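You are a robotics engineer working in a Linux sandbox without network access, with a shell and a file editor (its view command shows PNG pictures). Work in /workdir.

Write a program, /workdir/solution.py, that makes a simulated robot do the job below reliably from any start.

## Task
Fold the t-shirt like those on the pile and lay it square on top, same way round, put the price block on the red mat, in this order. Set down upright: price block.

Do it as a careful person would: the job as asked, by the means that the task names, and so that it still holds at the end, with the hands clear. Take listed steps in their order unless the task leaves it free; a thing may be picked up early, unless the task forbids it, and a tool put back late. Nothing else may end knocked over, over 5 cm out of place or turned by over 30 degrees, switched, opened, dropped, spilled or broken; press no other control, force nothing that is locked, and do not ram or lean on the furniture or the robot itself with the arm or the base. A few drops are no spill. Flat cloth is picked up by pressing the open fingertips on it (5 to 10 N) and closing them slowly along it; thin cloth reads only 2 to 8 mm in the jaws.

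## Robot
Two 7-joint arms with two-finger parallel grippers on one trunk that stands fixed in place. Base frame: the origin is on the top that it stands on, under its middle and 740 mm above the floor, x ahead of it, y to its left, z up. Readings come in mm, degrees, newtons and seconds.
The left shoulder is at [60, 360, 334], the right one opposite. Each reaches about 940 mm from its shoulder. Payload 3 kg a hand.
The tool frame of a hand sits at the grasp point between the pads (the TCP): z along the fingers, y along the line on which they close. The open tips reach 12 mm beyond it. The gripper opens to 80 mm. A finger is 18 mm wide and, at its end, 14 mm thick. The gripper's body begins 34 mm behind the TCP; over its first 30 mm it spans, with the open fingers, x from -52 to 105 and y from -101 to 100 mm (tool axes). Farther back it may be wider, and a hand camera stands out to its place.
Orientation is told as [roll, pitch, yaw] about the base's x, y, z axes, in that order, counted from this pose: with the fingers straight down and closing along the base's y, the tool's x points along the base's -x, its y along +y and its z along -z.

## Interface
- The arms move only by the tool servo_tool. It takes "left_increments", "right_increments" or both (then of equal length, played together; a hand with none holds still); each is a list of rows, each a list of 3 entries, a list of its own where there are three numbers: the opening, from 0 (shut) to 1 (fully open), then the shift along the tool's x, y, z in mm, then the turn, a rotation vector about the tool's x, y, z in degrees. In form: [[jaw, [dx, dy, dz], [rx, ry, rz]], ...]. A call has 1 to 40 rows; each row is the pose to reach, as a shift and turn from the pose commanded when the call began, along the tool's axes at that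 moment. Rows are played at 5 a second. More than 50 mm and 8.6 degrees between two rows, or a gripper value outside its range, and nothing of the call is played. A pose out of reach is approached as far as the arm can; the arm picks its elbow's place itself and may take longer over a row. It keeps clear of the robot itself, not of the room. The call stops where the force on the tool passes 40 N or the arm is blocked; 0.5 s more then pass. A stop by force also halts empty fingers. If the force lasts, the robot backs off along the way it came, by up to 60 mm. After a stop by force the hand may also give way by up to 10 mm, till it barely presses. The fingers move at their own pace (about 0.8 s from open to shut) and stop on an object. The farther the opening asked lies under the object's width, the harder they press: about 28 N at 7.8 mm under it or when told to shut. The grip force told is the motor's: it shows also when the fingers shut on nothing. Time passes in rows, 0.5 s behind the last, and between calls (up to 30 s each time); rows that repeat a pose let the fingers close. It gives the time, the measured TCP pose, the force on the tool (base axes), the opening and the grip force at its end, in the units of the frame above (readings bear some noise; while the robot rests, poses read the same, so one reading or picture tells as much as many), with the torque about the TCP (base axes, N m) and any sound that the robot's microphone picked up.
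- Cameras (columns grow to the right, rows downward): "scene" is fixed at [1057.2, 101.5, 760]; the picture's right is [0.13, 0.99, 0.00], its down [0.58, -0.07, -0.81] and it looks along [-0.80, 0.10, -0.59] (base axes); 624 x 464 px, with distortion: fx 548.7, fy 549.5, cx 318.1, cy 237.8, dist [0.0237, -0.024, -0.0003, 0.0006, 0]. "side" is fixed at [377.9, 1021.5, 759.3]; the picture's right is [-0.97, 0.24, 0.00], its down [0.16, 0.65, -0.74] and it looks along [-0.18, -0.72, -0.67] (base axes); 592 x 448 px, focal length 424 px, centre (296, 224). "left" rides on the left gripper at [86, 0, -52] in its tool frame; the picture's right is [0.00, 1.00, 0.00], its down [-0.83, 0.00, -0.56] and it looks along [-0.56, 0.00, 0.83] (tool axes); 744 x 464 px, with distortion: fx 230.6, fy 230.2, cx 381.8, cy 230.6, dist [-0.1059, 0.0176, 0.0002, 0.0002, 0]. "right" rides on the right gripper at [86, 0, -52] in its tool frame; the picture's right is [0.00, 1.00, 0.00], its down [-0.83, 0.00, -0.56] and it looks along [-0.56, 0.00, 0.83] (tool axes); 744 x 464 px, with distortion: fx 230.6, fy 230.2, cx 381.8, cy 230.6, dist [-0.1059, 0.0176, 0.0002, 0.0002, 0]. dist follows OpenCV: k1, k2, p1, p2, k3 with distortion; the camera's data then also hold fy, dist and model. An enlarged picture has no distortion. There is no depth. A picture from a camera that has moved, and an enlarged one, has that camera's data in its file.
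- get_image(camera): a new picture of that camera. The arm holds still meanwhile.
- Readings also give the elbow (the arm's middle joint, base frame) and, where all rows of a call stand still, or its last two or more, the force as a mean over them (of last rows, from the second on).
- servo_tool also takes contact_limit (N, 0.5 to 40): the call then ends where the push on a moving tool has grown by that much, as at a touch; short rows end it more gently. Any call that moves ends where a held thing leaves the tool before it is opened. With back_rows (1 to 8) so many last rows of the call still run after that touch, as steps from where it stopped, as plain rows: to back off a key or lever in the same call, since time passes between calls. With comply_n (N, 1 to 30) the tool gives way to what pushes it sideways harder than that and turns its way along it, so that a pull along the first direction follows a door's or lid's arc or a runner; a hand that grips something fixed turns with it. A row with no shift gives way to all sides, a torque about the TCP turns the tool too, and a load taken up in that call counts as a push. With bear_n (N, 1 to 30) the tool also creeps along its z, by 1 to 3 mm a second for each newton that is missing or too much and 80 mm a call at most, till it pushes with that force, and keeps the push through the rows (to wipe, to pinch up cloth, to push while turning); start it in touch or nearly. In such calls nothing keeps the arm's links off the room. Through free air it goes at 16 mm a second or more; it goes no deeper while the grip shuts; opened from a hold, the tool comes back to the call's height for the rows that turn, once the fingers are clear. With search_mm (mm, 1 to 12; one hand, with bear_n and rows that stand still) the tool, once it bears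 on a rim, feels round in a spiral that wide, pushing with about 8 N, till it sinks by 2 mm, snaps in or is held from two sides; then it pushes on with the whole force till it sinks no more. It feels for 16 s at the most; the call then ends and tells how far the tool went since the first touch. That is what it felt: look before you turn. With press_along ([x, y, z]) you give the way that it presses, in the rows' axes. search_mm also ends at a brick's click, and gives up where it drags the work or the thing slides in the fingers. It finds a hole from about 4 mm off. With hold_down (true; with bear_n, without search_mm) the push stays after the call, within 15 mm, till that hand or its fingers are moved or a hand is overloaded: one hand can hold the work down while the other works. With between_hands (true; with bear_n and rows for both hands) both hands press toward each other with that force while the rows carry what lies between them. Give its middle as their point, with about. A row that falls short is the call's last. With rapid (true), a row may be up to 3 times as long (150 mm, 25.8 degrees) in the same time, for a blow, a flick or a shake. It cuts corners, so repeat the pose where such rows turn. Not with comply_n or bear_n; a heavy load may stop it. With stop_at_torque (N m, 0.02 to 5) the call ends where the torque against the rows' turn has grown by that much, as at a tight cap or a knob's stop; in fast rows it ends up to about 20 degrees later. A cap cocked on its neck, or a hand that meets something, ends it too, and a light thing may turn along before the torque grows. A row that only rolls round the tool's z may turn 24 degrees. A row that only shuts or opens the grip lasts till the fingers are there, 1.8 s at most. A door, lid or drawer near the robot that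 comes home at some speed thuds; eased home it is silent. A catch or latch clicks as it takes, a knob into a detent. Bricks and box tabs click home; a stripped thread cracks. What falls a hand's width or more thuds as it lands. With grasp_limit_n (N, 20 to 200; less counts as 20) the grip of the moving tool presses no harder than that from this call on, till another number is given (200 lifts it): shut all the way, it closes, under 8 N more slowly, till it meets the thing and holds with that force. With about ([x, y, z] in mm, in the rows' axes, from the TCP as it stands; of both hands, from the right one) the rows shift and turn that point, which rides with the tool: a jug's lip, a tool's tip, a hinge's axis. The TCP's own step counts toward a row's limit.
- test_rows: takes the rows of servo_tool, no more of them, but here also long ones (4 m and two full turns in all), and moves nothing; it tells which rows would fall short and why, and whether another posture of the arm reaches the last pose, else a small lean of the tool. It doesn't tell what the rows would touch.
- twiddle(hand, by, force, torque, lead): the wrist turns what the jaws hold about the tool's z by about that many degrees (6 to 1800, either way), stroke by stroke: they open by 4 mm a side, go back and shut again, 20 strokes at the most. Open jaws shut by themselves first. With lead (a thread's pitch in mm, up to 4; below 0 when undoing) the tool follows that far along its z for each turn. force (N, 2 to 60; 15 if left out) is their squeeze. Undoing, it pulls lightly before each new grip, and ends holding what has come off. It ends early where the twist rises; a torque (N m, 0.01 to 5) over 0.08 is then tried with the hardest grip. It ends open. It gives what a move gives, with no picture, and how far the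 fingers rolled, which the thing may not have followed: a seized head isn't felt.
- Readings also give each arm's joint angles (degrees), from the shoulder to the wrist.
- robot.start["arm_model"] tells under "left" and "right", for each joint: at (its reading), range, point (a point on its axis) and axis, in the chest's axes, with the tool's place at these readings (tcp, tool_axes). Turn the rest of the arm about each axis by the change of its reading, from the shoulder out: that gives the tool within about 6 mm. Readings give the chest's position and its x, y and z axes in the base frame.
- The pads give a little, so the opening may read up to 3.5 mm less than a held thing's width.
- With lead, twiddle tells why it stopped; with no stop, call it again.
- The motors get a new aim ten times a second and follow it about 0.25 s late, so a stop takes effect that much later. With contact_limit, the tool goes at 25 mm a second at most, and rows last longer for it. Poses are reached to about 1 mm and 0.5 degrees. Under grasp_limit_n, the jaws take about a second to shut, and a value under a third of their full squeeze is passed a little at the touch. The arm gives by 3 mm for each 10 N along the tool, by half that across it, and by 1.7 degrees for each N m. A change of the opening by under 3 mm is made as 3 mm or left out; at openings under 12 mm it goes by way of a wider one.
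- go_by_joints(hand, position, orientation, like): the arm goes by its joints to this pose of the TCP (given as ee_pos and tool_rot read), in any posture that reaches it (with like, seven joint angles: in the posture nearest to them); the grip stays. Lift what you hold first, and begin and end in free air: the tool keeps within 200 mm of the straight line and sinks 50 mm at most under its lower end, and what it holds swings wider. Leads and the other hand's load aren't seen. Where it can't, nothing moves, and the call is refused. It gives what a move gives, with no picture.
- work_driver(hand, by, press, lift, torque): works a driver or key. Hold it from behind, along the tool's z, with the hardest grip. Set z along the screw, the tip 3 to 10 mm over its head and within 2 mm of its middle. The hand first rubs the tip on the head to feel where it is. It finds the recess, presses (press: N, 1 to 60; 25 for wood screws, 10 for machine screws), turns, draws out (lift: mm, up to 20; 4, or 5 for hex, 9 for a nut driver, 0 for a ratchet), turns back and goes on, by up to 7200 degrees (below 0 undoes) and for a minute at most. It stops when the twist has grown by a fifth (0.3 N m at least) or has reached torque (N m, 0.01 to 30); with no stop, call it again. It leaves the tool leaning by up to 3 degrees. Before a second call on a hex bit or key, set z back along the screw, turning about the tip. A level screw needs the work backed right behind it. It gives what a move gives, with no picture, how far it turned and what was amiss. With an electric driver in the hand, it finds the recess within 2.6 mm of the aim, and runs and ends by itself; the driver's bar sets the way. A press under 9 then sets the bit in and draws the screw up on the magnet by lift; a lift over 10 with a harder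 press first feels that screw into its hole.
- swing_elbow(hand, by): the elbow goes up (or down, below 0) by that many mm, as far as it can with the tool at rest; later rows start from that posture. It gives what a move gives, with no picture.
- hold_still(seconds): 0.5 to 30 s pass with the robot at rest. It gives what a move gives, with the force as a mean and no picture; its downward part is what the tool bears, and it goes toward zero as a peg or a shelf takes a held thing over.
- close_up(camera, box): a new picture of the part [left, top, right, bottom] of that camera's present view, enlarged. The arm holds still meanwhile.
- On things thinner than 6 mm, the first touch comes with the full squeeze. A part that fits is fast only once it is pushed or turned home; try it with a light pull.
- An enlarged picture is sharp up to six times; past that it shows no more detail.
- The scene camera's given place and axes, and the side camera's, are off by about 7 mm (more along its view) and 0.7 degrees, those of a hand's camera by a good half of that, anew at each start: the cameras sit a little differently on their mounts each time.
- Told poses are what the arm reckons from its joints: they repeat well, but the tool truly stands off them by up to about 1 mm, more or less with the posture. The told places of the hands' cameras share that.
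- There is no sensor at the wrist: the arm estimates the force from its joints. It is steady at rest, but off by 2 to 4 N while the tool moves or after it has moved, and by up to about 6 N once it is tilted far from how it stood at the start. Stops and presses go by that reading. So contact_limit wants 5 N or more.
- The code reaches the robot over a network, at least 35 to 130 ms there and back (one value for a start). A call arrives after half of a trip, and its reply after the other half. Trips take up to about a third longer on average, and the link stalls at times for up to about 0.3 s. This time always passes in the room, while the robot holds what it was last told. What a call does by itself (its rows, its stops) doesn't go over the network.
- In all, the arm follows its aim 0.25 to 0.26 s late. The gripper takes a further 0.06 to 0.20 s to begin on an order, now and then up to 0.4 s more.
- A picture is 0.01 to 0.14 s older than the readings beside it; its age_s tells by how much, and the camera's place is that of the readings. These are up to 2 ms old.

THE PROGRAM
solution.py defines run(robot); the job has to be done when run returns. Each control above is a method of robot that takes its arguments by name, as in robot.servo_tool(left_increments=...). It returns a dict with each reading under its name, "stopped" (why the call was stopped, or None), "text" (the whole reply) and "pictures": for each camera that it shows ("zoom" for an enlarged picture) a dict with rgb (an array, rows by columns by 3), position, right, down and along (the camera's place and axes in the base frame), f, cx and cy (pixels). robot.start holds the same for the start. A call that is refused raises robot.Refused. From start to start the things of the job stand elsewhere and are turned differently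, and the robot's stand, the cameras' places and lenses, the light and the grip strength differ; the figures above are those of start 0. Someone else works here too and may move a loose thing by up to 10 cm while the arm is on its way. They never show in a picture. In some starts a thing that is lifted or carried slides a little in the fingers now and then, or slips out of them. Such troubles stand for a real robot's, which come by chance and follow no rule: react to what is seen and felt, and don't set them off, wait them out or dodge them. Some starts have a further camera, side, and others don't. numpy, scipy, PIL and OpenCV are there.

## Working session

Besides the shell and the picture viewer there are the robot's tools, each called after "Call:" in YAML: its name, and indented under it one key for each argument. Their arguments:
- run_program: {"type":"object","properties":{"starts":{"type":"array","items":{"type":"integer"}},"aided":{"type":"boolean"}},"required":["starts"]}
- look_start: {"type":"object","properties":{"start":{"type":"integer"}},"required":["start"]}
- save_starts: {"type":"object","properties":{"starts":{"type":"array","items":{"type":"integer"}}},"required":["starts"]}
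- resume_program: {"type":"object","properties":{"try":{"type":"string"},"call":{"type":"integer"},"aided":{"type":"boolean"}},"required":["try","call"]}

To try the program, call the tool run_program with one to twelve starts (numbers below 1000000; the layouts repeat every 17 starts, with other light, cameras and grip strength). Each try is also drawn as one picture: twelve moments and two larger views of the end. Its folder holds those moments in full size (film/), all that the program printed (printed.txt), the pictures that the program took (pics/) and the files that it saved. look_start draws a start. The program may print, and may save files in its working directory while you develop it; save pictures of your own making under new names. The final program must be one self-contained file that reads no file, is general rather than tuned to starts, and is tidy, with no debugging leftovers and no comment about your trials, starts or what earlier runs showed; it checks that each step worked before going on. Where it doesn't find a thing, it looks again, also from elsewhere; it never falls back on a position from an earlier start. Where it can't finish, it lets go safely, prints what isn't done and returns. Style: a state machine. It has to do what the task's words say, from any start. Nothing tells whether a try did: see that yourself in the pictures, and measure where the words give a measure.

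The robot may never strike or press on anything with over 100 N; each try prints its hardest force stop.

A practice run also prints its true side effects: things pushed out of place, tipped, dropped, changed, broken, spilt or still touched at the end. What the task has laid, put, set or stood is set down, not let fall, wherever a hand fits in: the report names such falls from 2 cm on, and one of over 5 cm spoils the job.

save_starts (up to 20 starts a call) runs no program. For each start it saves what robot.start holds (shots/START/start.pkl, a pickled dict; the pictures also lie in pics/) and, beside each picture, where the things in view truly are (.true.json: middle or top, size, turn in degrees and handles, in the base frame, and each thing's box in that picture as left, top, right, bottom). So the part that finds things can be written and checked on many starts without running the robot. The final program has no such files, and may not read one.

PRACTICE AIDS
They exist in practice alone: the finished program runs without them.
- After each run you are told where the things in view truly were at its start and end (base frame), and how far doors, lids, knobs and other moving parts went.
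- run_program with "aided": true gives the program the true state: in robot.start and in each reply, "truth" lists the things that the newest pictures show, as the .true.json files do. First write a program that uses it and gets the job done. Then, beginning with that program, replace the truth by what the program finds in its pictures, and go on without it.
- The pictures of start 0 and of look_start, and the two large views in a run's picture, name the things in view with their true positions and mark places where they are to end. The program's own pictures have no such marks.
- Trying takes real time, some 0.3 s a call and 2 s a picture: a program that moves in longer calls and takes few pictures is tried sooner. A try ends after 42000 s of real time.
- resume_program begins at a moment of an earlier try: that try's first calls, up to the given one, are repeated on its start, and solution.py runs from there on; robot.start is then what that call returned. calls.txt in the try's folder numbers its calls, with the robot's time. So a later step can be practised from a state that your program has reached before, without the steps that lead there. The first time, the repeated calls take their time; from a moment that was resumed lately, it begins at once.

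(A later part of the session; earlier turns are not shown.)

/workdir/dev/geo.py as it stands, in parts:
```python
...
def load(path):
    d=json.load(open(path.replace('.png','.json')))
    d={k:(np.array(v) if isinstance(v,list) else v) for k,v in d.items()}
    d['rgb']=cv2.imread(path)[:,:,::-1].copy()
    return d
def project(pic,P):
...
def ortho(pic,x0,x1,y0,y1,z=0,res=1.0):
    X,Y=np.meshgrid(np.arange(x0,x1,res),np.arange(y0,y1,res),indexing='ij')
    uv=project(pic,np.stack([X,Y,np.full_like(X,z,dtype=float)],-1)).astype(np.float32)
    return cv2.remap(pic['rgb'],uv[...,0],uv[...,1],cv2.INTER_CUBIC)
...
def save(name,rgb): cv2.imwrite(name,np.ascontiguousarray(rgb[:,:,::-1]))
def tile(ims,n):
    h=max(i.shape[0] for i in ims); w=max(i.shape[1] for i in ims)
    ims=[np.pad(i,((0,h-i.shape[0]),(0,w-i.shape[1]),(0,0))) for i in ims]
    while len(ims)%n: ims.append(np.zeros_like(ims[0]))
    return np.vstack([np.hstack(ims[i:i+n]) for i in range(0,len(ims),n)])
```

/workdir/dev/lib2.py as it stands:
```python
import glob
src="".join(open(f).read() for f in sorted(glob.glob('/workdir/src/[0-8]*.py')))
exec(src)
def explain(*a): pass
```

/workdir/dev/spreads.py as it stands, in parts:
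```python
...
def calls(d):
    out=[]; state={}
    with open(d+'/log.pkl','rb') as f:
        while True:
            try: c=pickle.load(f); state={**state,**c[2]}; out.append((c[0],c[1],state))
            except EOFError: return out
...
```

```bash
cd /workdir && sed -n '/STATE spread_hem call 41/,/STATE lay_flat call 94/p' runs/032_start13/dev.txt | cut -c1-230; cat dev/spreads.py dev/tops.py
```

```text
STATE spread_hem call 41
PLAN spread_hem 18 {'l': 9, 'r': 1}
  #42 servo t=74 (+3.5, real 149) L [340, 207, 464] [-5, -11, -154] F[2, 2, -2] gap 4.2/12.6 R [340, -165, 440] [-16, 8, -64] F[-2, -2, 1] gap 6.5/42.2 
  truth [[256, 90, 359], [329, 207, 496], [351, 211, 458], [334, -160, 430]] [330, 24, 323] 497 0.2
  #46 servo t=76 (+2.4, real 68) R [339, -236, 480] [-16, 8, -64] F[-1, -1, 1] gap 79.4/0.1 
PLAN hang_from 35 {'l': 0}
  #47 servo t=78 (+2.0, real 51) L [350, 140, 690] [0, 0, -155] F[-1, 1, -1] gap 4.2/12.2 
STATE take_tip call 47
PLAN see_tips 24 {'r': 0}
  #48 go_by t=84 (+5.9, real 133) R [565, 0, 270] [0, -75, 125] F[1, -4, 2] gap 79.4/0.1 
  #50 servo t=85 (+1.6, real 34) R [471, -75, 271] [0, -75, 108] F[-1, -2, 2] gap 79.4/0.0 
  #52 servo t=87 (+2.0, real 46) R [352, -99, 271] [-1, -75, 91] F[-1, -2, 3] gap 79.4/0.0 
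  truth [[297, 176, 207], [287, 133, 364], [363, 145, 687], [308, 77, 240]] [392, 134, 471] 706 0.1
  truth [[297, 176, 207], [287, 133, 364], [363, 145, 687], [308, 77, 240]] [392, 134, 471] 706 0.1
TIPS holder sleeve2(13) [[310, 162, 212], [295, 72, 236], [372, 55, 245]] took [296.  73. 236.] sleeve3(13)
PLAN spin 35 {'l': 0}
  #54 servo t=90 (+3.0, real 69) L [351, 141, 690] [0, 0, -93] F[-1, 0, 0] gap 4.2/12.0 
PLAN see_tips 25 {'r': 0}
  #56 servo t=92 (+2.0, real 37) R [471, -74, 270] [0, -75, 109] F[-1, -3, 2] gap 79.4/0.1 
  #58 servo t=94 (+1.4, real 18) R [566, 0, 270] [0, -75, 125] F[0, -2, 2] gap 79.4/0.0 
  truth [[291, 118, 207], [323, 85, 363], [352, 154, 687], [376, 70, 239]] [381, 171, 470] 705 0.1
  truth [[291, 118, 207], [323, 85, 363], [352, 154, 687], [376, 70, 239]] [381, 171, 470] 705 0.1
TIPS holder sleeve2(14) [[296, 124, 212], [362, 57, 236]] took [363.  57. 236.] sleeve3(18)
PLAN take_tip 35 {'r': 1}
  #60 servo t=97 (+3.5, real 47) R [362, 56, 251] [1, -80, 120] F[-1, -1, 2] gap 63.5/0.0 
  #61 servo t=100 (+2.3, real 51) R [362, 56, 251] [1, -80, 120] F[-1, -1, 2] gap 3.4/42.3 
STATE spread_hem call 61
PLAN spread_hem 35 {'l': 0, 'r': 0}
  #62 servo t=103 (+3.5, real 99) L [340, 177, 440] [-12, -1, -92] F[1, 0, 0] gap 4.2/11.6 R [341, -217, 464] [10, -6, 120] F[0, -2, 0] gap 3.4/41.9 
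  truth [[325, -221, 153], [328, 88, 120], [341, 191, 436], [346, -225, 459]] [359, -28, 320] 483 0.2
  #66 servo t=111 (+7.5, real 198) L [439, 164, 170] [-6, 0, -93] F[0, 0, 0] gap 47.9/0.1 R [441, -201, 171] [5, -3, 120] F[0, -2, 1] gap 47.9/0.1 
STATE lay_flat call 66
  #67 go_by t=114 (+3.2, real 3) L [341, 0, 398] [0, 34, 0] F[2, 2, 0] gap 47.9/0.0 
  #68 go_by t=117 (+3.1, real 2) R [460, -360, 360] [0, 0, 0] F[-2, -2, 1] gap 47.9/0.1 
  #69 servo t=118 (+1.2, real 1) L [342, 0, 398] [0, 34, 0] F[2, 2, 0] gap 79.8/0.1 
  truth [[226, -214, 2], [202, 77, 2], [430, 186, 1], [448, -206, 7]] [417, -24, 2] 40 0.6
hem [array([194.,  70.]), array([ 224., -216.])] 294 287.6 88448.0 None
PLAN lay_flat 15 {'l': 0, 'r': 9}
  #71 go_by t=122 (+3.6, real 3) L [218, 51, 65] [0, 0, -84] F[0, -1, 0] gap 79.8/0.0 
  #72 go_by t=125 (+3.0, real 2) R [244, -191, 65] [22, 0, 96] F[-2, -1, 0] gap 47.9/0.0 
  #73 servo t=126 (+1.7, real 24) L [218, 51, 22] [0, 0, -84] F[0, 1, 2] gap 31.9/0.1 R [243, -191, 30] [22, 0, 96] F[0, -1, 0] gap 31.9/0.0 
  #74 servo t=128 (+1.6, real 37) L [218, 51, 17] [0, 0, -84] F[2, 0, 3] gap 32.3/0.6 R [242, -191, 25] [22, 0, 96] F[2, -2, 6] gap 31.5/0.0 
  #75 servo t=131 (+2.7, real 66) L [219, 51, 16] [0, 0, -84] F[0, 1, 5] gap 4.2/42.1 R [239, -191, 19] [22, 0, 96] F[0, -1, 8] gap 0.0/32.6 
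SETBACK lay_flat the fingers shut on nothing
  truth [[205, -214, 3], [206, 66, 3], [431, 186, 1], [448, -206, 7]] [416, -23, 2] 39 0.6
  #78 servo t=132 (+0.9, real 15) L [219, 51, 16] [0, 0, -84] F[0, 1, 6] gap 4.2/42.2 
  #79 servo t=134 (+2.5, real 57) L [219, 51, 17] [0, 0, -84] F[-1, 0, 1] gap 28.1/0.1 R [239, -191, 23] [21, 0, 96] F[-6, -2, 18] gap 22.8/0.1 
  #80 servo t=136 (+1.6, real 24) L [219, 51, 148] [0, 0, -84] F[1, 0, 0] gap 28.1/0.1 R [258, -190, 149] [22, 0, 96] F[0, -2, 1] gap 23.9/0.1 
STATE lay_flat call 80
  #81 go_by t=138 (+2.6, real 2) R [460, -360, 360] [0, 0, 0] F[-1, 0, 0] gap 23.9/0.0 
  #82 go_by t=141 (+2.7, real 2) L [384, -42, 399] [0, 34, 0] F[1, 1, -1] gap 28.1/0.1 
  #83 servo t=142 (+1.5, real 1) L [384, -42, 399] [0, 34, 0] F[1, 1, -1] gap 79.4/0.0 
  truth [[214, -216, 2], [197, 74, 2], [431, 186, 1], [448, -206, 7]] [416, -23, 2] 39 0.6
hem [array([194.,  70.]), array([ 214., -216.])] 288 286.7 89708.0 None
PLAN lay_flat 10 {'l': 0, 'r': 9} r.joint4=10@[233, -192, 65]
  #85 go_by t=146 (+3.3, real 3) L [217, 50, 65] [0, 0, -86] F[0, -2, 1] gap 79.4/0.1 
  #86 go_by t=148 (+2.6, real 2) R [233, -193, 65] [22, 0, 94] F[-1, -1, 2] gap 23.9/0.1 
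  #87 servo t=150 (+1.2, real 9) L [217, 49, 22] [0, 0, -86] F[1, -1, 1] gap 32.3/0.1 R [234, -193, 29] [22, 0, 94] F[-1, -2, 2] gap 31.9/0.0 
  #88 servo t=151 (+1.5, real 38) L [217, 49, 16] [0, 0, -86] F[1, 1, 6] gap 32.3/0.1 R [233, -193, 25] [22, 0, 94] F[-1, -4, 5] gap 31.9/0.0 
  #89 servo t=153 (+2.0, real 43) L [218, 49, 16] [0, 0, -86] F[3, -1, 6] gap 3.8/41.9 R [231, -193, 21] [22, 0, 94] F[0, -3, 4] gap 0.0/32.4 
SETBACK lay_flat the fingers shut on nothing
  truth [[199, -215, 3], [204, 67, 4], [431, 187, 1], [448, -206, 7]] [416, -23, 2] 39 0.6
  #92 servo t=154 (+0.9, real 15) L [218, 49, 16] [0, 0, -86] F[3, -1, 6] gap 3.8/41.8 
  #93 servo t=156 (+2.5, real 56) L [218, 49, 17] [0, 0, -86] F[1, -1, 2] gap 27.7/0.0 R [231, -192, 24] [22, 0, 94] F[-3, -1, 12] gap 23.2/0.0 
  #94 servo t=158 (+1.8, real 20) L [217, 50, 147] [0, 0, -86] F[1, 0, -2] gap 27.7/0.0 R [248, -191, 150] [22, 0, 94] F[-1, -2, -1] gap 23.9/0.1 
STATE lay_flat call 94
"""spreads.py RUN...: scene pictures taken while both hands hold the shirt out, rectified onto the plane x=340"""
import sys,glob,os
from geo import *
def calls(d):
    out=[]; state={}
    with open(d+'/log.pkl','rb') as f:
        while True:
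            try: c=pickle.load(f); state={**state,**c[2]}; out.append((c[0],c[1],state))
            except EOFError: return out
def cases(runs):
    for run in runs:
        for d in sorted(glob.glob('/workdir/runs/'+run+'_*')):
            if not os.path.exists(d+'/log.pkl'): continue
            scenes=[f for f in sorted(glob.glob(d+'/pics/*_scene.png')) if not f.endswith('000_scene.png')]
            cs=[c for c in calls(d) if c[0]=='get_image' and c[1]['camera']=='scene']
            clocks={}
            for f in scenes:
                j=json.load(open(f.replace('.png','.json'))); 
            last=-10
            if len(scenes)!=len(cs): print(d,len(scenes),len(cs)); continue
            for f,c in zip(scenes,cs):
                r=c[2]
                if 'left_ee_pos' not in r: continue
                L,R=np.array(r['left_ee_pos']),np.array(r['right_ee_pos'])
                if r['left_finger_gap']<30 and r['right_finger_gap']<30 and min(L[2],R[2])>400 and L[1]-R[1]>280 and r['clock']-last>3:
                    last=r['clock']; t=[t for t in r.get('truth',[]) if t['name']=='yellow t-shirt']
                    yield d,f,L,R,t[0] if t else None
if __name__=='__main__':
    ims=[]
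    for d,f,L,R,t in cases(sys.argv[1:]):
        p=load(f); m=(L+R)/2
        Z,Y=np.meshgrid(np.arange(m[2]+60,-20,-2.0),np.arange(m[1]-250,m[1]+250,2.0),indexing='ij')
        uv=project(p,np.stack([np.full_like(Y,m[0]),Y,Z],-1)).astype(np.float32)
        im=cv2.remap(p['rgb'],uv[...,0],uv[...,1],cv2.INTER_CUBIC)
        for z in (100,200,300,400): im[30+z//2,::4]=(0,255,255)
        s=d.split('/')[-1].replace('_start',' ')
        if t:
            c=np.array(t['own_corners']); s+=' '+'/'.join(("h0","h1","s2","s3")[np.linalg.norm(c-h,axis=1).argmin()] for h in (R,L))
        cv2.putText(im,s,(3,14),0,0.45,(255,0,255),1); ims.append(im); print(s,p['position'].round())
    save('/tmp/s.png',tile(ims,6))
"""tops.py RUN [k=v]: the straight-down wrist pictures of each start of a run, as top views"""
import sys,glob
from geo import *
res=2.0; box=(0,540,-290,290); sel=None; n=None; z=0; only=None
for a in sys.argv[2:]: exec(a)
rows=[]
for d in sorted(glob.glob('/workdir/runs/'+sys.argv[1]+'_*')):
    if only and int(d.split('start')[-1]) not in only: continue
    fs=[f for f in sorted(glob.glob(d+'/pics/*_left.png')+glob.glob(d+'/pics/*_right.png'))]
    ps=[(f,load(f)) for f in fs]; ps=[(f,p) for f,p in ps if p['along'][2]<-0.98 and abs(p['position'][1])<150]
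    if sel: ps=[ps[i] for i in sel if -len(ps)<=i<len(ps)]
    ims=[]
    for f,p in ps:
        im=grid(ortho(p,*box,z,res),box[0],box[2],res); cv2.putText(im,d.split('start')[-1]+' '+f.split('/')[-1][:3],(5,im.shape[0]-8),0,0.5,(255,0,255),2); ims.append(im)
    rows.append(ims)
m=max(map(len,rows))
save('/tmp/s.png',tile([im for r in rows for im in r+[np.zeros((2,2,3),np.uint8)]*(m-len(r))],n or m))
```

```bash
cd /workdir/dev && cat geo.py | head -60; cat hangcheck.py tiprule.py | head -90; ls
```

```text
import cv2, numpy as np, json, pickle
def load(path):
    d=json.load(open(path.replace('.png','.json')))
    d={k:(np.array(v) if isinstance(v,list) else v) for k,v in d.items()}
    d['rgb']=cv2.imread(path)[:,:,::-1].copy()
    return d
def project(pic,P):
    d=np.asarray(P,float)-pic['position']
    z=d@pic['along']; ok=z>1; z=np.where(ok,z,1)
    x=d@pic['right']/z; y=d@pic['down']/z
    r2=x*x+y*y
    if 'dist' in pic and pic['dist'] is not None:
        k1,k2,p1,p2,k3=pic['dist']
        ok&=r2<(8 if pic['f']<300 else 1.0)
        s=1+k1*r2+k2*r2**2+k3*r2**3
        x,y=x*s+2*p1*x*y+p2*(r2+2*x*x), y*s+p1*(r2+2*y*y)+2*p2*x*y
    u=pic['f']*x+pic['cx']; v=pic.get('fy',pic['f'])*y+pic['cy']
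    return np.stack([np.where(ok,u,-1e4),np.where(ok,v,-1e4)],-1)
def ortho(pic,x0,x1,y0,y1,z=0,res=1.0):
    X,Y=np.meshgrid(np.arange(x0,x1,res),np.arange(y0,y1,res),indexing='ij')
    uv=project(pic,np.stack([X,Y,np.full_like(X,z,dtype=float)],-1)).astype(np.float32)
    return cv2.remap(pic['rgb'],uv[...,0],uv[...,1],cv2.INTER_CUBIC)
def grid(im,x0,y0,res,step=100):
    im=im.copy()
    for x in range(int(np.ceil(x0/step))*step,int(x0+im.shape[0]*res),step):
        r=int((x-x0)/res); im[r,::3]=(0,255,255); cv2.putText(im,str(x),(2,r-2),0,0.4,(255,0,0),1)
    for y in range(int(np.ceil(y0/step))*step,int(y0+im.shape[1]*res),step):
        c=int((y-y0)/res); im[::3,c]=(0,255,255); cv2.putText(im,str(y),(c+2,12),0,0.4,(255,0,0),1)
    return im
def save(name,rgb): cv2.imwrite(name,np.ascontiguousarray(rgb[:,:,::-1]))
def tile(ims,n):
    h=max(i.shape[0] for i in ims); w=max(i.shape[1] for i in ims)
    ims=[np.pad(i,((0,h-i.shape[0]),(0,w-i.shape[1]),(0,0))) for i in ims]
    while len(ims)%n: ims.append(np.zeros_like(ims[0]))
    return np.vstack([np.hstack(ims[i:i+n]) for i in range(0,len(ims),n)])
from lib2 import *
import sys
from geo import load
from spreads import cases
for d,f,L,R,t in cases(sys.argv[1:]):
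    p=Picture(load(f)); m=(L+R)/2; m[2]=min(L[2],R[2]); cloth=p.colours().cloth
    c=np.array(t['own_corners']); s='/'.join(("h0","h1","s2","s3")[np.linalg.norm(c-h,axis=1).argmin()] for h in (R,L))
    out=[]
    for depth in (220,245,270):
        x,y=np.meshgrid(np.arange(-40,41,10),np.arange(-110,111,10))
        pts=m+np.dstack([x,y,np.full(x.shape,-depth)])
        v=(p.sample(cloth,pts)>0.5)
        out.append('%d: best %.2f mid %.2f'%(depth,v.mean(0).max(),v[:,4].mean()))
    print(d.split('/')[-1].replace('_start',' ').ljust(7),s,*out,'hem',(c[:2]-m).astype(int).tolist())
from lib2 import *
import sys,os,json,pickle
from geo import load
from spreads import calls
from hangs import hangs
cache='/tmp/tips.pkl'; data=pickle.load(open(cache,'rb')) if os.path.exists(cache) else {}
for d,hand,g in hangs(sys.argv[1:]):
    key=(d,g[0][0])
    if key not in data:
        cs=calls(d); idx=[n for n,c in enumerate(cs) if c[0]=='get_image' and c[1]['camera']==hand]
        fs=[f for f in sorted(glob.glob(d+'/pics/*_%s.png'%hand)) if '/000_' not in f]
        if len(fs)!=len(idx): print('skip',d,len(fs),len(idx)); continue
        grey=Picture(load(fs[0])).grey
        pics=[Picture(load(fs[idx.index(n)]),grey) for n,_,_ in g]
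        r=g[1][2]; other=OTHER[hand]; H=np.array(r[other+'_ee_pos'])
        t=[t for t in r.get('truth',[]) if t['name']=='yellow t-shirt']
        if not t: continue
        data[key]=(H,find_hanging_tips(pics,H),np.array(t[0]['own_corners']))
pickle.dump(data,open(cache,'wb'))
for (d,n),(H,tips,c) in data.items():
    if not tips: print(d,n,'none'); continue
    held=np.linalg.norm(c-H,axis=1).argmin()
    if held<2: continue
    rel=np.array(tips)[:,:2]-H[:2]; u=unit(rel.mean(0)); score=rel@(u+leftward(u))
    out=[]
    for i in np.argsort(score):
        dist=np.linalg.norm(c-tips[i],axis=1); out.append('%s(%d) s%d z%d'%(("h0","h1","s2","s3")[dist.argmin()],dist.min(),score[i],tips[i][2]-H[2]))
    print(d.split('/')[-1].replace('_start',' ').ljust(7),n,'OK ' if out[0][0]=='s' else 'BAD',' | '.join(out))
base.py
blockfit.py
c1.py
c2.py
c3.py
c4.py
crop.py
devtools.py
e1.py
e10.py
e11.py
e12.py
e13.py
e14.py
e15.py
e16.py
e17.py
e18.py
e19.py
e2.py
e3.py
e4.py
e5.py
e6.py
e7.py
e8.py
e9.py
ed.py
fake.py
fake9.py
fakeA.py
fakeB.py
geo.py
hangcheck.py
hangs.py
k1.py
k2.py
kin0.py
late.py
lib.py
lib2.py
old_50_job.py
piles.py
sheet.py
spreads.py
src_031
sunfit.py
t1.py
tiprule.py
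tops.py
view.py
x.py
y.py
```

```bash
cd /workdir/dev && cat > heapview.py <<'E'
import sys,glob,os
from geo import *
from spreads import calls
ims=[]
for s in (1,2,5,7):
    d='/workdir/runs/032_start%d'%s
    cs=calls(d); idx=[n for n,c in enumerate(cs) if c[0]=='get_image' and c[1]['camera']=='left']
    fs=[f for f in sorted(glob.glob(d+'/pics/*_left.png')) if '/000_' not in f]
    k=max(i for i,n in enumerate(idx) if n<26); p=load(fs[k]); t=[t for t in cs[idx[k]][2]['truth'] if t['name']=='yellow t-shirt'][0]
    c=np.array(t.get('centre',t.get('middle')))[:2]; res=0.6; x0,y0=c-180
    im=ortho(p,x0,x0+360,y0,y0+360,10,res)
    for name,q in zip(('h0','h1','s2','s3','neck'),t['own_corners']+[t['neck']]):
        u=(int((q[1]-y0)/res),int((q[0]-x0)/res)); cv2.circle(im,u,4,(0,0,255),1); cv2.putText(im,name,(u[0]+5,u[1]),0,0.5,(0,0,255),1)
    ims.append(im)
save('/tmp/s.png',tile(ims,2))
E
python heapview.py
```

```text
(no output)
```

View /tmp/s.png

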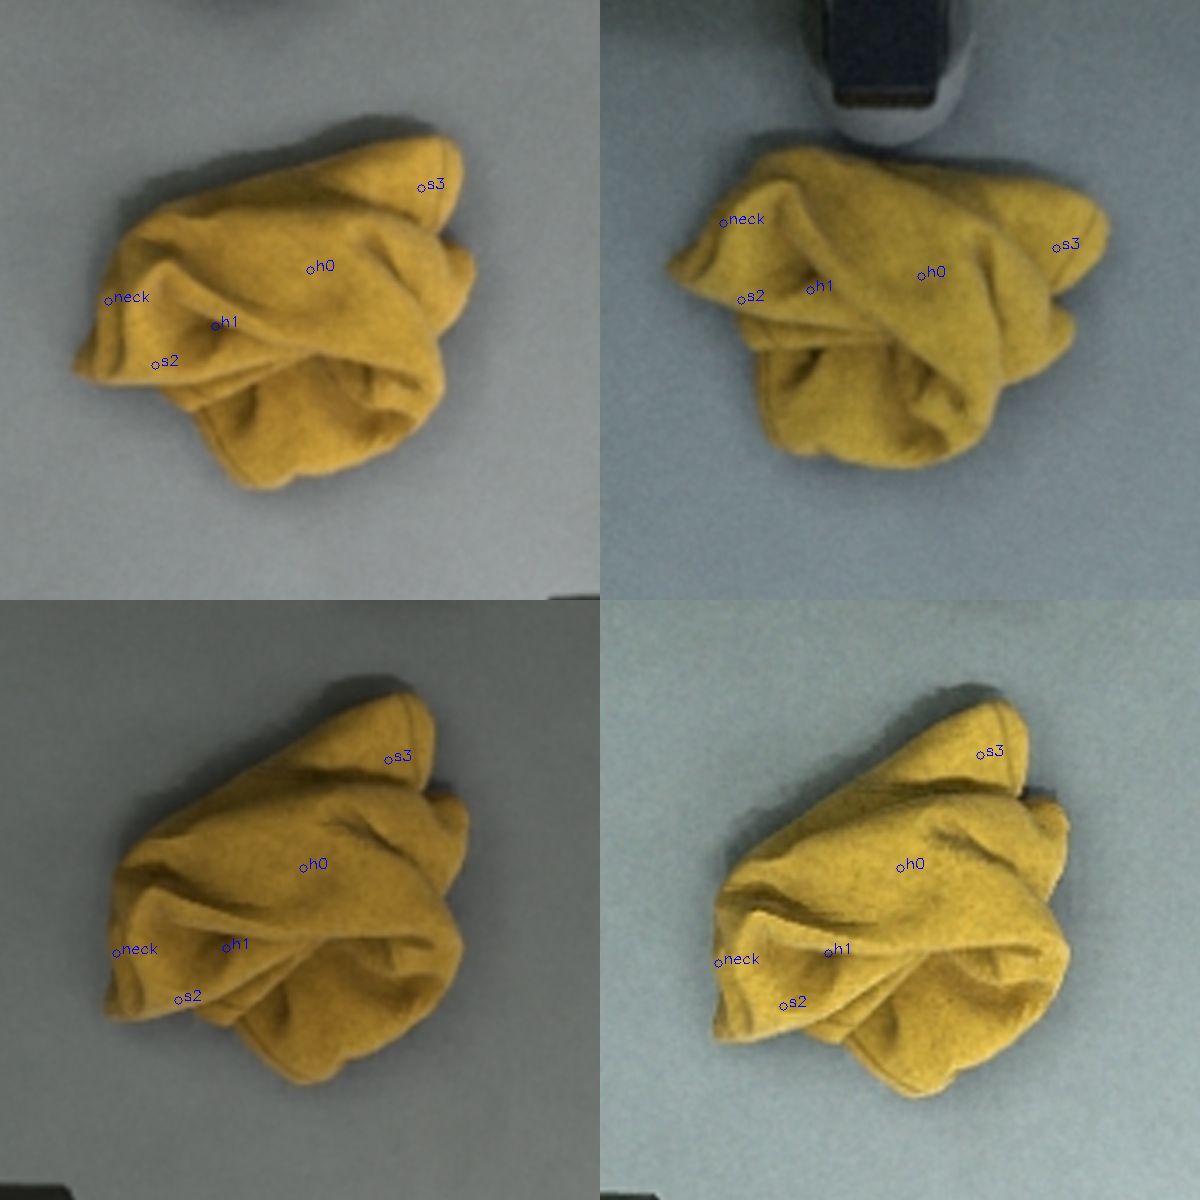

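```bash
cd /workdir/dev && python tops.py 032 "only=[0,1,2,6,7,4]" "sel=[-30,3,4,5,6,7]" "box=(20,540,-230,230)" "res=1.7" && diff <(sed -n '/def fold_in_half/,/def check_packet/p' src_031/50_job.py) <(sed -n '/def fold_in_half/,/def check_packet/p' ../src/50_job.py)
```

```text
4a5,6
>         if max(strip.reach(side, along) for side in (1, -1) for along in range(0, 400, 10)) > FOLDED_WIDTH / 2 + 12:
>             raise Setback("a side of the shirt is not turned in")
9c11
<             radius, end = gripped - 184, crease - (214 - (SHIRT_LENGTH + 5 - gripped))
---
>             radius, end = gripped - 200, crease - (198 - (SHIRT_LENGTH + 5 - gripped))
36,40d37
< 
<     def see_packet(self, z=12.0, on_tray=False):
<         packet = Packet(self.see_shirt(z, on_tray))
<         print("packet", packet.centre, packet.angle, packet.length, packet.width, packet.sides, "full", 100 * packet.fullness, "sun", packet.sun, packet.sun_area, "creased", 100 * packet.creased)
<         return packet
```

View /tmp/s.png

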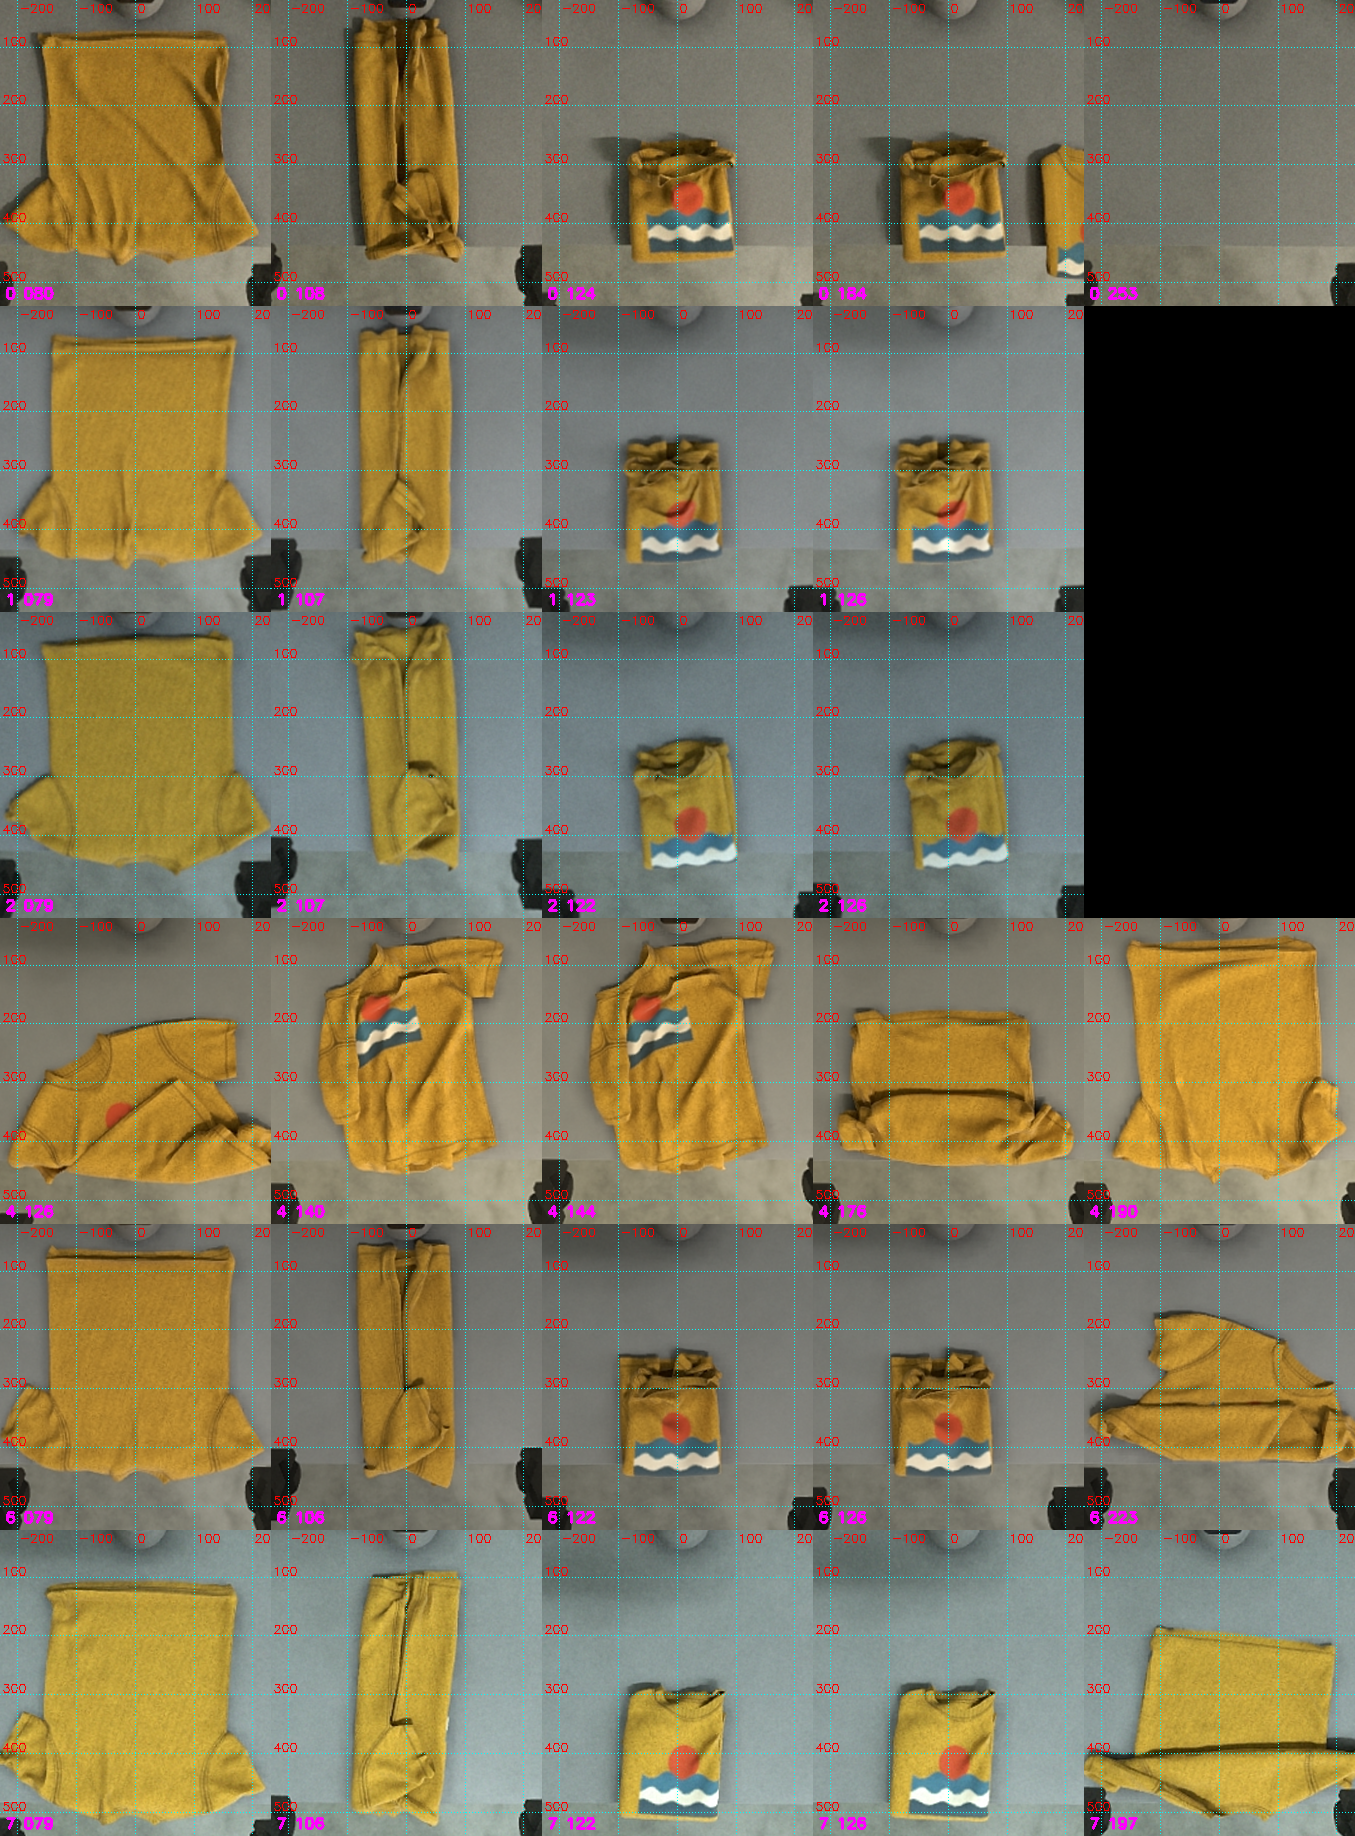

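```bash
cd /workdir && for s in 1 2 6 0 4 11 5 12; do echo "== $s"; sed -n '/STATE fold_in_half/,/STATE check_packet/p' runs/032_start$s/dev.txt | grep -v go_by | cut -c1-200 | grep -v '^STATE\|^strip' | head -12; done
```

```text
== 1
  #83 servo t=191 (+1.4, real 1) L [311, 8, 399] [0, 34, 0] F[0, -1, -2] gap 79.8/0.1 
  truth [[66, -23, 26], [74, 39, 24], [402, -1, 11], [400, 22, 30]] [449, 10, -19] 39 0.4
PLAN fold_in_half 12 {'l': 0, 'r': 7} l.joint4=14@[279, 67, 111] between=11@[487, 70, 35]
  #87 servo t=199 (+1.6, real 13) L [444, 70, 9] [-62, 0, -89] F[1, 0, 0] gap 79.8/0.1 R [444, -68, 10] [62, -4, 84] F[4, 1, -2] gap 80.2/0.0 
  #88 servo t=202 (+2.5, real 73) L [446, 71, 8] [-62, 0, -89] F[5, 0, 1] gap 2.7/35.0 R [444, -68, 10] [62, -4, 84] F[2, 2, 0] gap 4.9/35.2 
  #89 servo t=205 (+3.5, real 111) L [474, 71, 173] [-25, 0, -89] F[0, 1, -2] gap 2.3/34.6 R [476, -68, 172] [25, -7, 87] F[2, 0, -2] gap 4.6/35.1 
  truth [[255, -30, 27], [263, 33, 24], [465, -4, 130], [416, -1, 124]] [490, 14, 155] 190 0.2
  #92 servo t=209 (+3.7, real 93) L [301, 68, 42] [25, 0, -90] F[1, -1, 0] gap 2.3/34.9 R [310, -71, 43] [0, -8, 91] F[-1, -1, 0] gap 4.6/34.6 
  #93 servo t=216 (+7.6, real 185) L [351, 70, 171] [25, 0, -90] F[0, 0, -2] gap 40.3/0.0 R [360, -70, 172] [0, -8, 91] F[0, 0, 1] gap 39.5/0.0 
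== 2
  #83 servo t=190 (+1.3, real 1) L [307, 9, 399] [0, 34, 0] F[-2, -2, -2] gap 80.0/0.2 
  truth [[115, -74, 21], [80, 55, 27], [390, 9, 21], [366, 73, 22]] [444, 38, -10] 43 0.4
PLAN fold_in_half 32 {'l': 10, 'r': 8}
  #87 servo t=199 (+1.5, real 2) L [445, 97, 9] [-62, -4, -78] F[-2, -2, -1] gap 80.0/0.1 R [444, -44, 10] [63, -7, 81] F[-1, 0, 1] gap 80.0/0.1 
  #88 servo t=202 (+3.0, real 74) L [445, 97, 9] [-62, -4, -78] F[-2, -3, 1] gap 1.8/24.2 R [444, -44, 10] [63, -7, 81] F[-2, 1, 2] gap 4.6/24.3 
  #89 servo t=205 (+3.4, real 102) L [472, 99, 187] [-25, -7, -81] F[0, -2, -2] gap 1.4/24.7 R [482, -41, 176] [26, -15, 88] F[-2, -2, -2] gap 4.1/23.8 
  truth [[317, -55, 22], [288, 72, 25], [464, 11, 122], [422, 45, 83]] [501, 38, 160] 190 0.3
  #92 servo t=209 (+3.7, real 98) L [290, 82, 44] [-12, -8, -83] F[-1, -3, 0] gap 1.4/23.6 R [312, -56, 43] [0, -16, 95] F[2, 1, 2] gap 4.1/24.0 
  #93 servo t=218 (+8.7, real 188) L [340, 87, 172] [-12, -8, -83] F[-1, -2, -1] gap 40.5/0.0 R [362, -52, 172] [0, -16, 95] F[0, -1, 0] gap 40.2/0.0 
== 6
  #83 servo t=183 (+1.3, real 1) L [310, 1, 399] [0, 34, 0] F[-3, -2, 1] gap 79.8/0.1 
  truth [[65, -25, 16], [79, 41, 23], [418, -7, 17], [376, 56, 24]] [447, 10, -25] 38 0.4
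PLAN fold_in_half 31 {'l': 10, 'r': 8}
  #87 servo t=191 (+1.5, real 18) L [444, 74, 10] [-62, -4, -81] F[-4, -1, 0] gap 79.8/0.1 R [444, -68, 10] [63, -8, 77] F[1, 2, 3] gap 79.8/0.0 
  #88 servo t=194 (+3.2, real 84) L [445, 74, 10] [-62, -4, -81] F[-3, -1, 4] gap 2.3/34.4 R [444, -68, 10] [63, -8, 77] F[1, 2, 4] gap 4.2/34.3 
  #89 servo t=198 (+3.3, real 107) L [473, 75, 176] [-25, -7, -85] F[-1, 1, 2] gap 1.9/34.3 R [478, -67, 172] [26, -14, 85] F[1, 4, 1] gap 4.2/34.1 
  truth [[253, -40, 16], [267, 25, 22], [440, -5, 124], [401, -13, 72]] [488, 8, 157] 190 0.2
  #92 servo t=201 (+3.6, real 123) L [305, 70, 43] [-12, -8, -87] F[-1, 2, 1] gap 1.9/33.5 R [310, -71, 44] [0, -16, 92] F[0, 1, 1] gap 4.2/33.7 
  #93 servo t=205 (+4.0, real 101) L [356, 72, 172] [-12, -8, -87] F[-2, 2, 0] gap 39.9/0.2 R [360, -70, 172] [0, -16, 92] F[-2, 1, -1] gap 40.3/0.1 
== 0
  #83 servo t=188 (+1.5, real 1) L [312, -3, 399] [0, 34, 0] F[1, 0, 0] gap 79.9/0.2 
  truth [[78, -34, 13], [77, 30, 18], [397, 63, 25], [403, 40, 50]] [452, 34, -24] 56 0.4
PLAN fold_in_half 32 {'l': 10, 'r': 8}
  #87 servo t=197 (+1.6, real 8) L [445, 80, 10] [-62, -4, -79] F[2, 0, 3] gap 79.9/0.1 R [445, -61, 10] [63, -8, 79] F[-2, 2, 1] gap 79.9/0.0 
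  #88 servo t=203 (+5.9, real 158) L [444, 80, 10] [-62, -4, -79] F[0, -2, 6] gap 7.4/11.0 R [445, -61, 10] [63, -8, 79] F[-1, 1, 1] gap 8.5/4.9 
  #89 servo t=206 (+3.4, real 106) L [473, 82, 185] [-25, -7, -83] F[0, 0, 2] gap 6.3/7.0 R [481, -60, 177] [26, -14, 87] F[-2, 1, 0] gap 8.1/4.0 
  truth [[283, -21, 13], [282, 43, 18], [412, 63, 19], [419, -43, 101]] [486, 35, 174] 193 0.2
  #92 servo t=210 (+3.6, real 114) L [294, 70, 44] [-12, -8, -85] F[-1, 0, 3] gap 6.3/7.4 R [309, -70, 43] [0, -16, 93] F[-1, -1, 2] gap 8.1/3.6 
  #93 servo t=215 (+4.7, real 86) L [344, 74, 172] [-12, -8, -85] F[0, -2, 1] gap 40.3/0.1 R [358, -67, 172] [0, -16, 93] F[-1, -1, 1] gap 40.0/0.1 
== 4
  #181 servo t=359 (+1.3, real 6) L [302, 12, 399] [0, 34, 0] F[-2, -2, -3] gap 80.0/0.1 
  truth [[57, -21, 14], [77, 39, 22], [409, 39, 13], [407, 15, 29]] [448, 25, -15] 36 0.5
PLAN fold_in_half 22 {'l': 9, 'r': 8} between=21@[498, 117, 190]
  #185 servo t=367 (+1.5, real 7) L [445, 112, 10] [-62, 0, -84] F[-3, -1, -5] gap 80.0/0.0 R [445, -28, 10] [63, -8, 81] F[-3, 1, -2] gap 80.0/0.1 
  #186 servo t=371 (+3.2, real 23) L [444, 112, 10] [-62, 0, -85] F[-4, -3, -3] gap 3.3/24.7 R [445, -28, 10] [63, -8, 81] F[-4, 1, 0] gap 5.0/24.9 
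  #187 servo t=374 (+3.8, real 31) L [473, 116, 199] [-25, 0, -84] F[-1, -1, -1] gap 3.2/24.9 R [485, -25, 186] [26, -14, 88] F[-3, 0, -4] gap 4.5/24.9 
  truth [[282, -17, 10], [295, 47, 22], [423, 16, 130], [448, -38, 106]] [498, 31, 181] 214 0.3
  #190 servo t=378 (+3.7, real 29) L [276, 96, 45] [-12, 0, -84] F[1, -1, -1] gap 3.2/25.6 R [300, -42, 44] [0, -16, 96] F[-2, 1, 0] gap 4.4/24.9 
  #191 servo t=387 (+9.2, real 47) L [325, 101, 173] [-12, 0, -84] F[0, 0, 0] gap 40.1/0.0 R [350, -38, 172] [0, -16, 96] F[-2, 1, -2] gap 40.4/0.0 
== 11
  #83 servo t=193 (+1.4, real 31) L [307, 8, 399] [0, 34, 0] F[0, 0, -1] gap 79.7/0.0 
  truth [[59, -35, 20], [69, 25, 17], [414, 64, 13], [386, 62, 27]] [451, 24, -21] 40 0.4
PLAN fold_in_half 31 {'l': 10, 'r': 8}
  #87 servo t=202 (+1.6, real 31) L [445, 103, 9] [-62, -4, -75] F[1, -2, -1] gap 79.7/0.1 R [445, -40, 10] [63, -8, 84] F[0, 0, 2] gap 79.7/0.0 
  #88 servo t=208 (+5.9, real 159) L [444, 104, 10] [-62, -4, -75] F[0, -2, 0] gap 1.9/31.6 R [445, -40, 10] [63, -8, 84] F[0, 0, 3] gap 9.0/6.3 
  #89 servo t=211 (+3.5, real 103) L [469, 108, 195] [-25, -7, -79] F[1, -1, 0] gap 1.9/32.1 R [486, -35, 179] [26, -15, 90] F[1, 1, 1] gap 7.7/3.9 
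  truth [[274, -8, 20], [285, 51, 16], [421, 110, 48], [429, -38, 72]] [500, 25, 171] 208 0.3
  #92 servo t=215 (+3.6, real 108) L [276, 80, 43] [-12, -8, -81] F[-1, 0, 0] gap 1.9/32.4 R [313, -58, 44] [0, -16, 97] F[2, 0, 1] gap 5.4/31.3 
  #93 servo t=219 (+4.6, real 107) L [326, 88, 171] [-12, -8, -80] F[0, -1, -2] gap 40.0/0.0 R [363, -52, 172] [0, -16, 97] F[0, 1, 0] gap 40.3/0.1 
== 5
  #82 servo t=182 (+1.4, real 1) L [354, 6, 399] [0, 34, 0] F[0, 0, -3] gap 79.8/0.1 
  truth [[118, -24, 16], [121, 32, 23], [441, -13, 23], [440, 49, 26]] [495, 20, -19] 46 0.5
PLAN fold_in_half 32 {'l': 8, 'r': 7}
  #86 servo t=191 (+1.7, real 13) L [494, 98, 10] [-63, -8, -71] F[1, 0, -2] gap 79.8/0.1 R [494, -45, 10] [62, -4, 88] F[2, 2, -2] gap 80.1/0.1 
  #87 servo t=197 (+6.0, real 191) L [494, 98, 10] [-63, -8, -71] F[0, 0, 0] gap 3.3/44.7 R [495, -44, 10] [62, -4, 88] F[3, 1, 0] gap 8.1/7.3 
  #88 servo t=201 (+3.7, real 123) L [522, 101, 194] [-26, -15, -78] F[2, -1, -1] gap 3.3/44.5 R [533, -41, 182] [25, -7, 92] F[-1, 0, -1] gap 4.5/44.1 
  truth [[336, -9, 16], [339, 46, 25], [508, -9, 126], [472, 51, 123]] [545, 20, 181] 213 0.2
  #91 servo t=205 (+3.6, real 107) L [329, 83, 43] [0, -16, -85] F[0, 0, 2] gap 3.0/45.3 R [355, -58, 43] [0, -8, 96] F[0, 3, 1] gap 4.5/43.0 
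  #92 servo t=208 (+3.2, real 62) L [379, 89, 172] [0, -16, -85] F[0, 0, -1] gap 40.2/0.2 R [405, -54, 171] [0, -8, 96] F[-1, 1, 0] gap 40.5/0.0 
== 12
  #82 servo t=201 (+1.6, real 1) L [356, 2, 399] [0, 34, 0] F[-1, -4, 1] gap 79.8/0.0 
  truth [[100, -24, 18], [117, 24, 15], [456, 38, 16], [430, 59, 31]] [494, 17, -19] 40 0.5
PLAN fold_in_half 32 {'l': 8, 'r': 7}
  #86 servo t=210 (+1.7, real 19) L [494, 90, 10] [-63, -7, -72] F[-4, -2, -2] gap 79.8/0.0 R [494, -51, 10] [62, -4, 86] F[0, 3, 2] gap 80.1/0.2 
  #87 servo t=213 (+3.0, real 89) L [494, 90, 10] [-63, -8, -72] F[-4, -2, 1] gap 2.3/43.9 R [496, -51, 10] [63, -4, 86] F[2, 3, 3] gap 6.0/32.3 
  #88 servo t=216 (+3.7, real 92) L [526, 93, 197] [-26, -14, -80] F[-2, -2, -2] gap 2.1/43.8 R [533, -49, 190] [26, -7, 90] F[1, 1, 1] gap 4.7/26.8 
  truth [[332, -15, 18], [348, 33, 16], [452, 49, 55], [446, -21, 108]] [545, 17, 181] 211 0.2
  #91 servo t=220 (+3.4, real 86) L [327, 80, 44] [0, -16, -87] F[-1, -1, 0] gap 2.1/44.1 R [343, -60, 45] [0, -8, 93] F[0, 0, 3] gap 4.4/44.5 
  #92 servo t=228 (+7.7, real 207) L [377, 84, 171] [0, -16, -87] F[-1, -2, 0] gap 40.0/0.0 R [394, -58, 172] [0, -8, 93] F[-1, -1, 0] gap 40.3/0.1 
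```

```bash
cd /workdir/dev && cat > midfold.py <<'E'
"""midfold.py RUN starts: scene/side pictures in the middle of the half fold"""
import sys,glob,os
from geo import *
from spreads import calls
ims=[]
for s in sys.argv[2:]:
    d='/workdir/runs/%s_start%s'%(sys.argv[1],s); cs=calls(d)
    for cam in ('scene','side'):
        fs=[f for f in sorted(glob.glob(d+'/pics/*_%s.png'%cam)) if '/000_' not in f]
        got=[c for c in cs if c[0]=='get_image' and c[1]['camera']==cam]
        for f,c in zip(fs,got):
            L,R=np.array(c[2]['left_ee_pos']),np.array(c[2]['right_ee_pos'])
            if 100<L[1]-R[1]<180 and 120<L[2]<260 and c[2]['left_finger_gap']<30:
                p=load(f); m=(L+R)/2-[20,0,50]; u=project(p,m); r=170*p['f']/np.linalg.norm(m-p['position'])
                M=np.array([[r/190,0,u[0]-r],[0,r/190,u[1]-r]]); im=cv2.warpAffine(p['rgb'],M,(380,380),flags=cv2.INTER_CUBIC|cv2.WARP_INVERSE_MAP)
                cv2.putText(im,s+' '+cam,(4,16),0,0.6,(255,0,255),2); ims.append(im); break
save('/tmp/s.png',tile(ims,4))
E
python midfold.py 032 1 2 6 0 4 11 5 12
```

```text
(no output)
```

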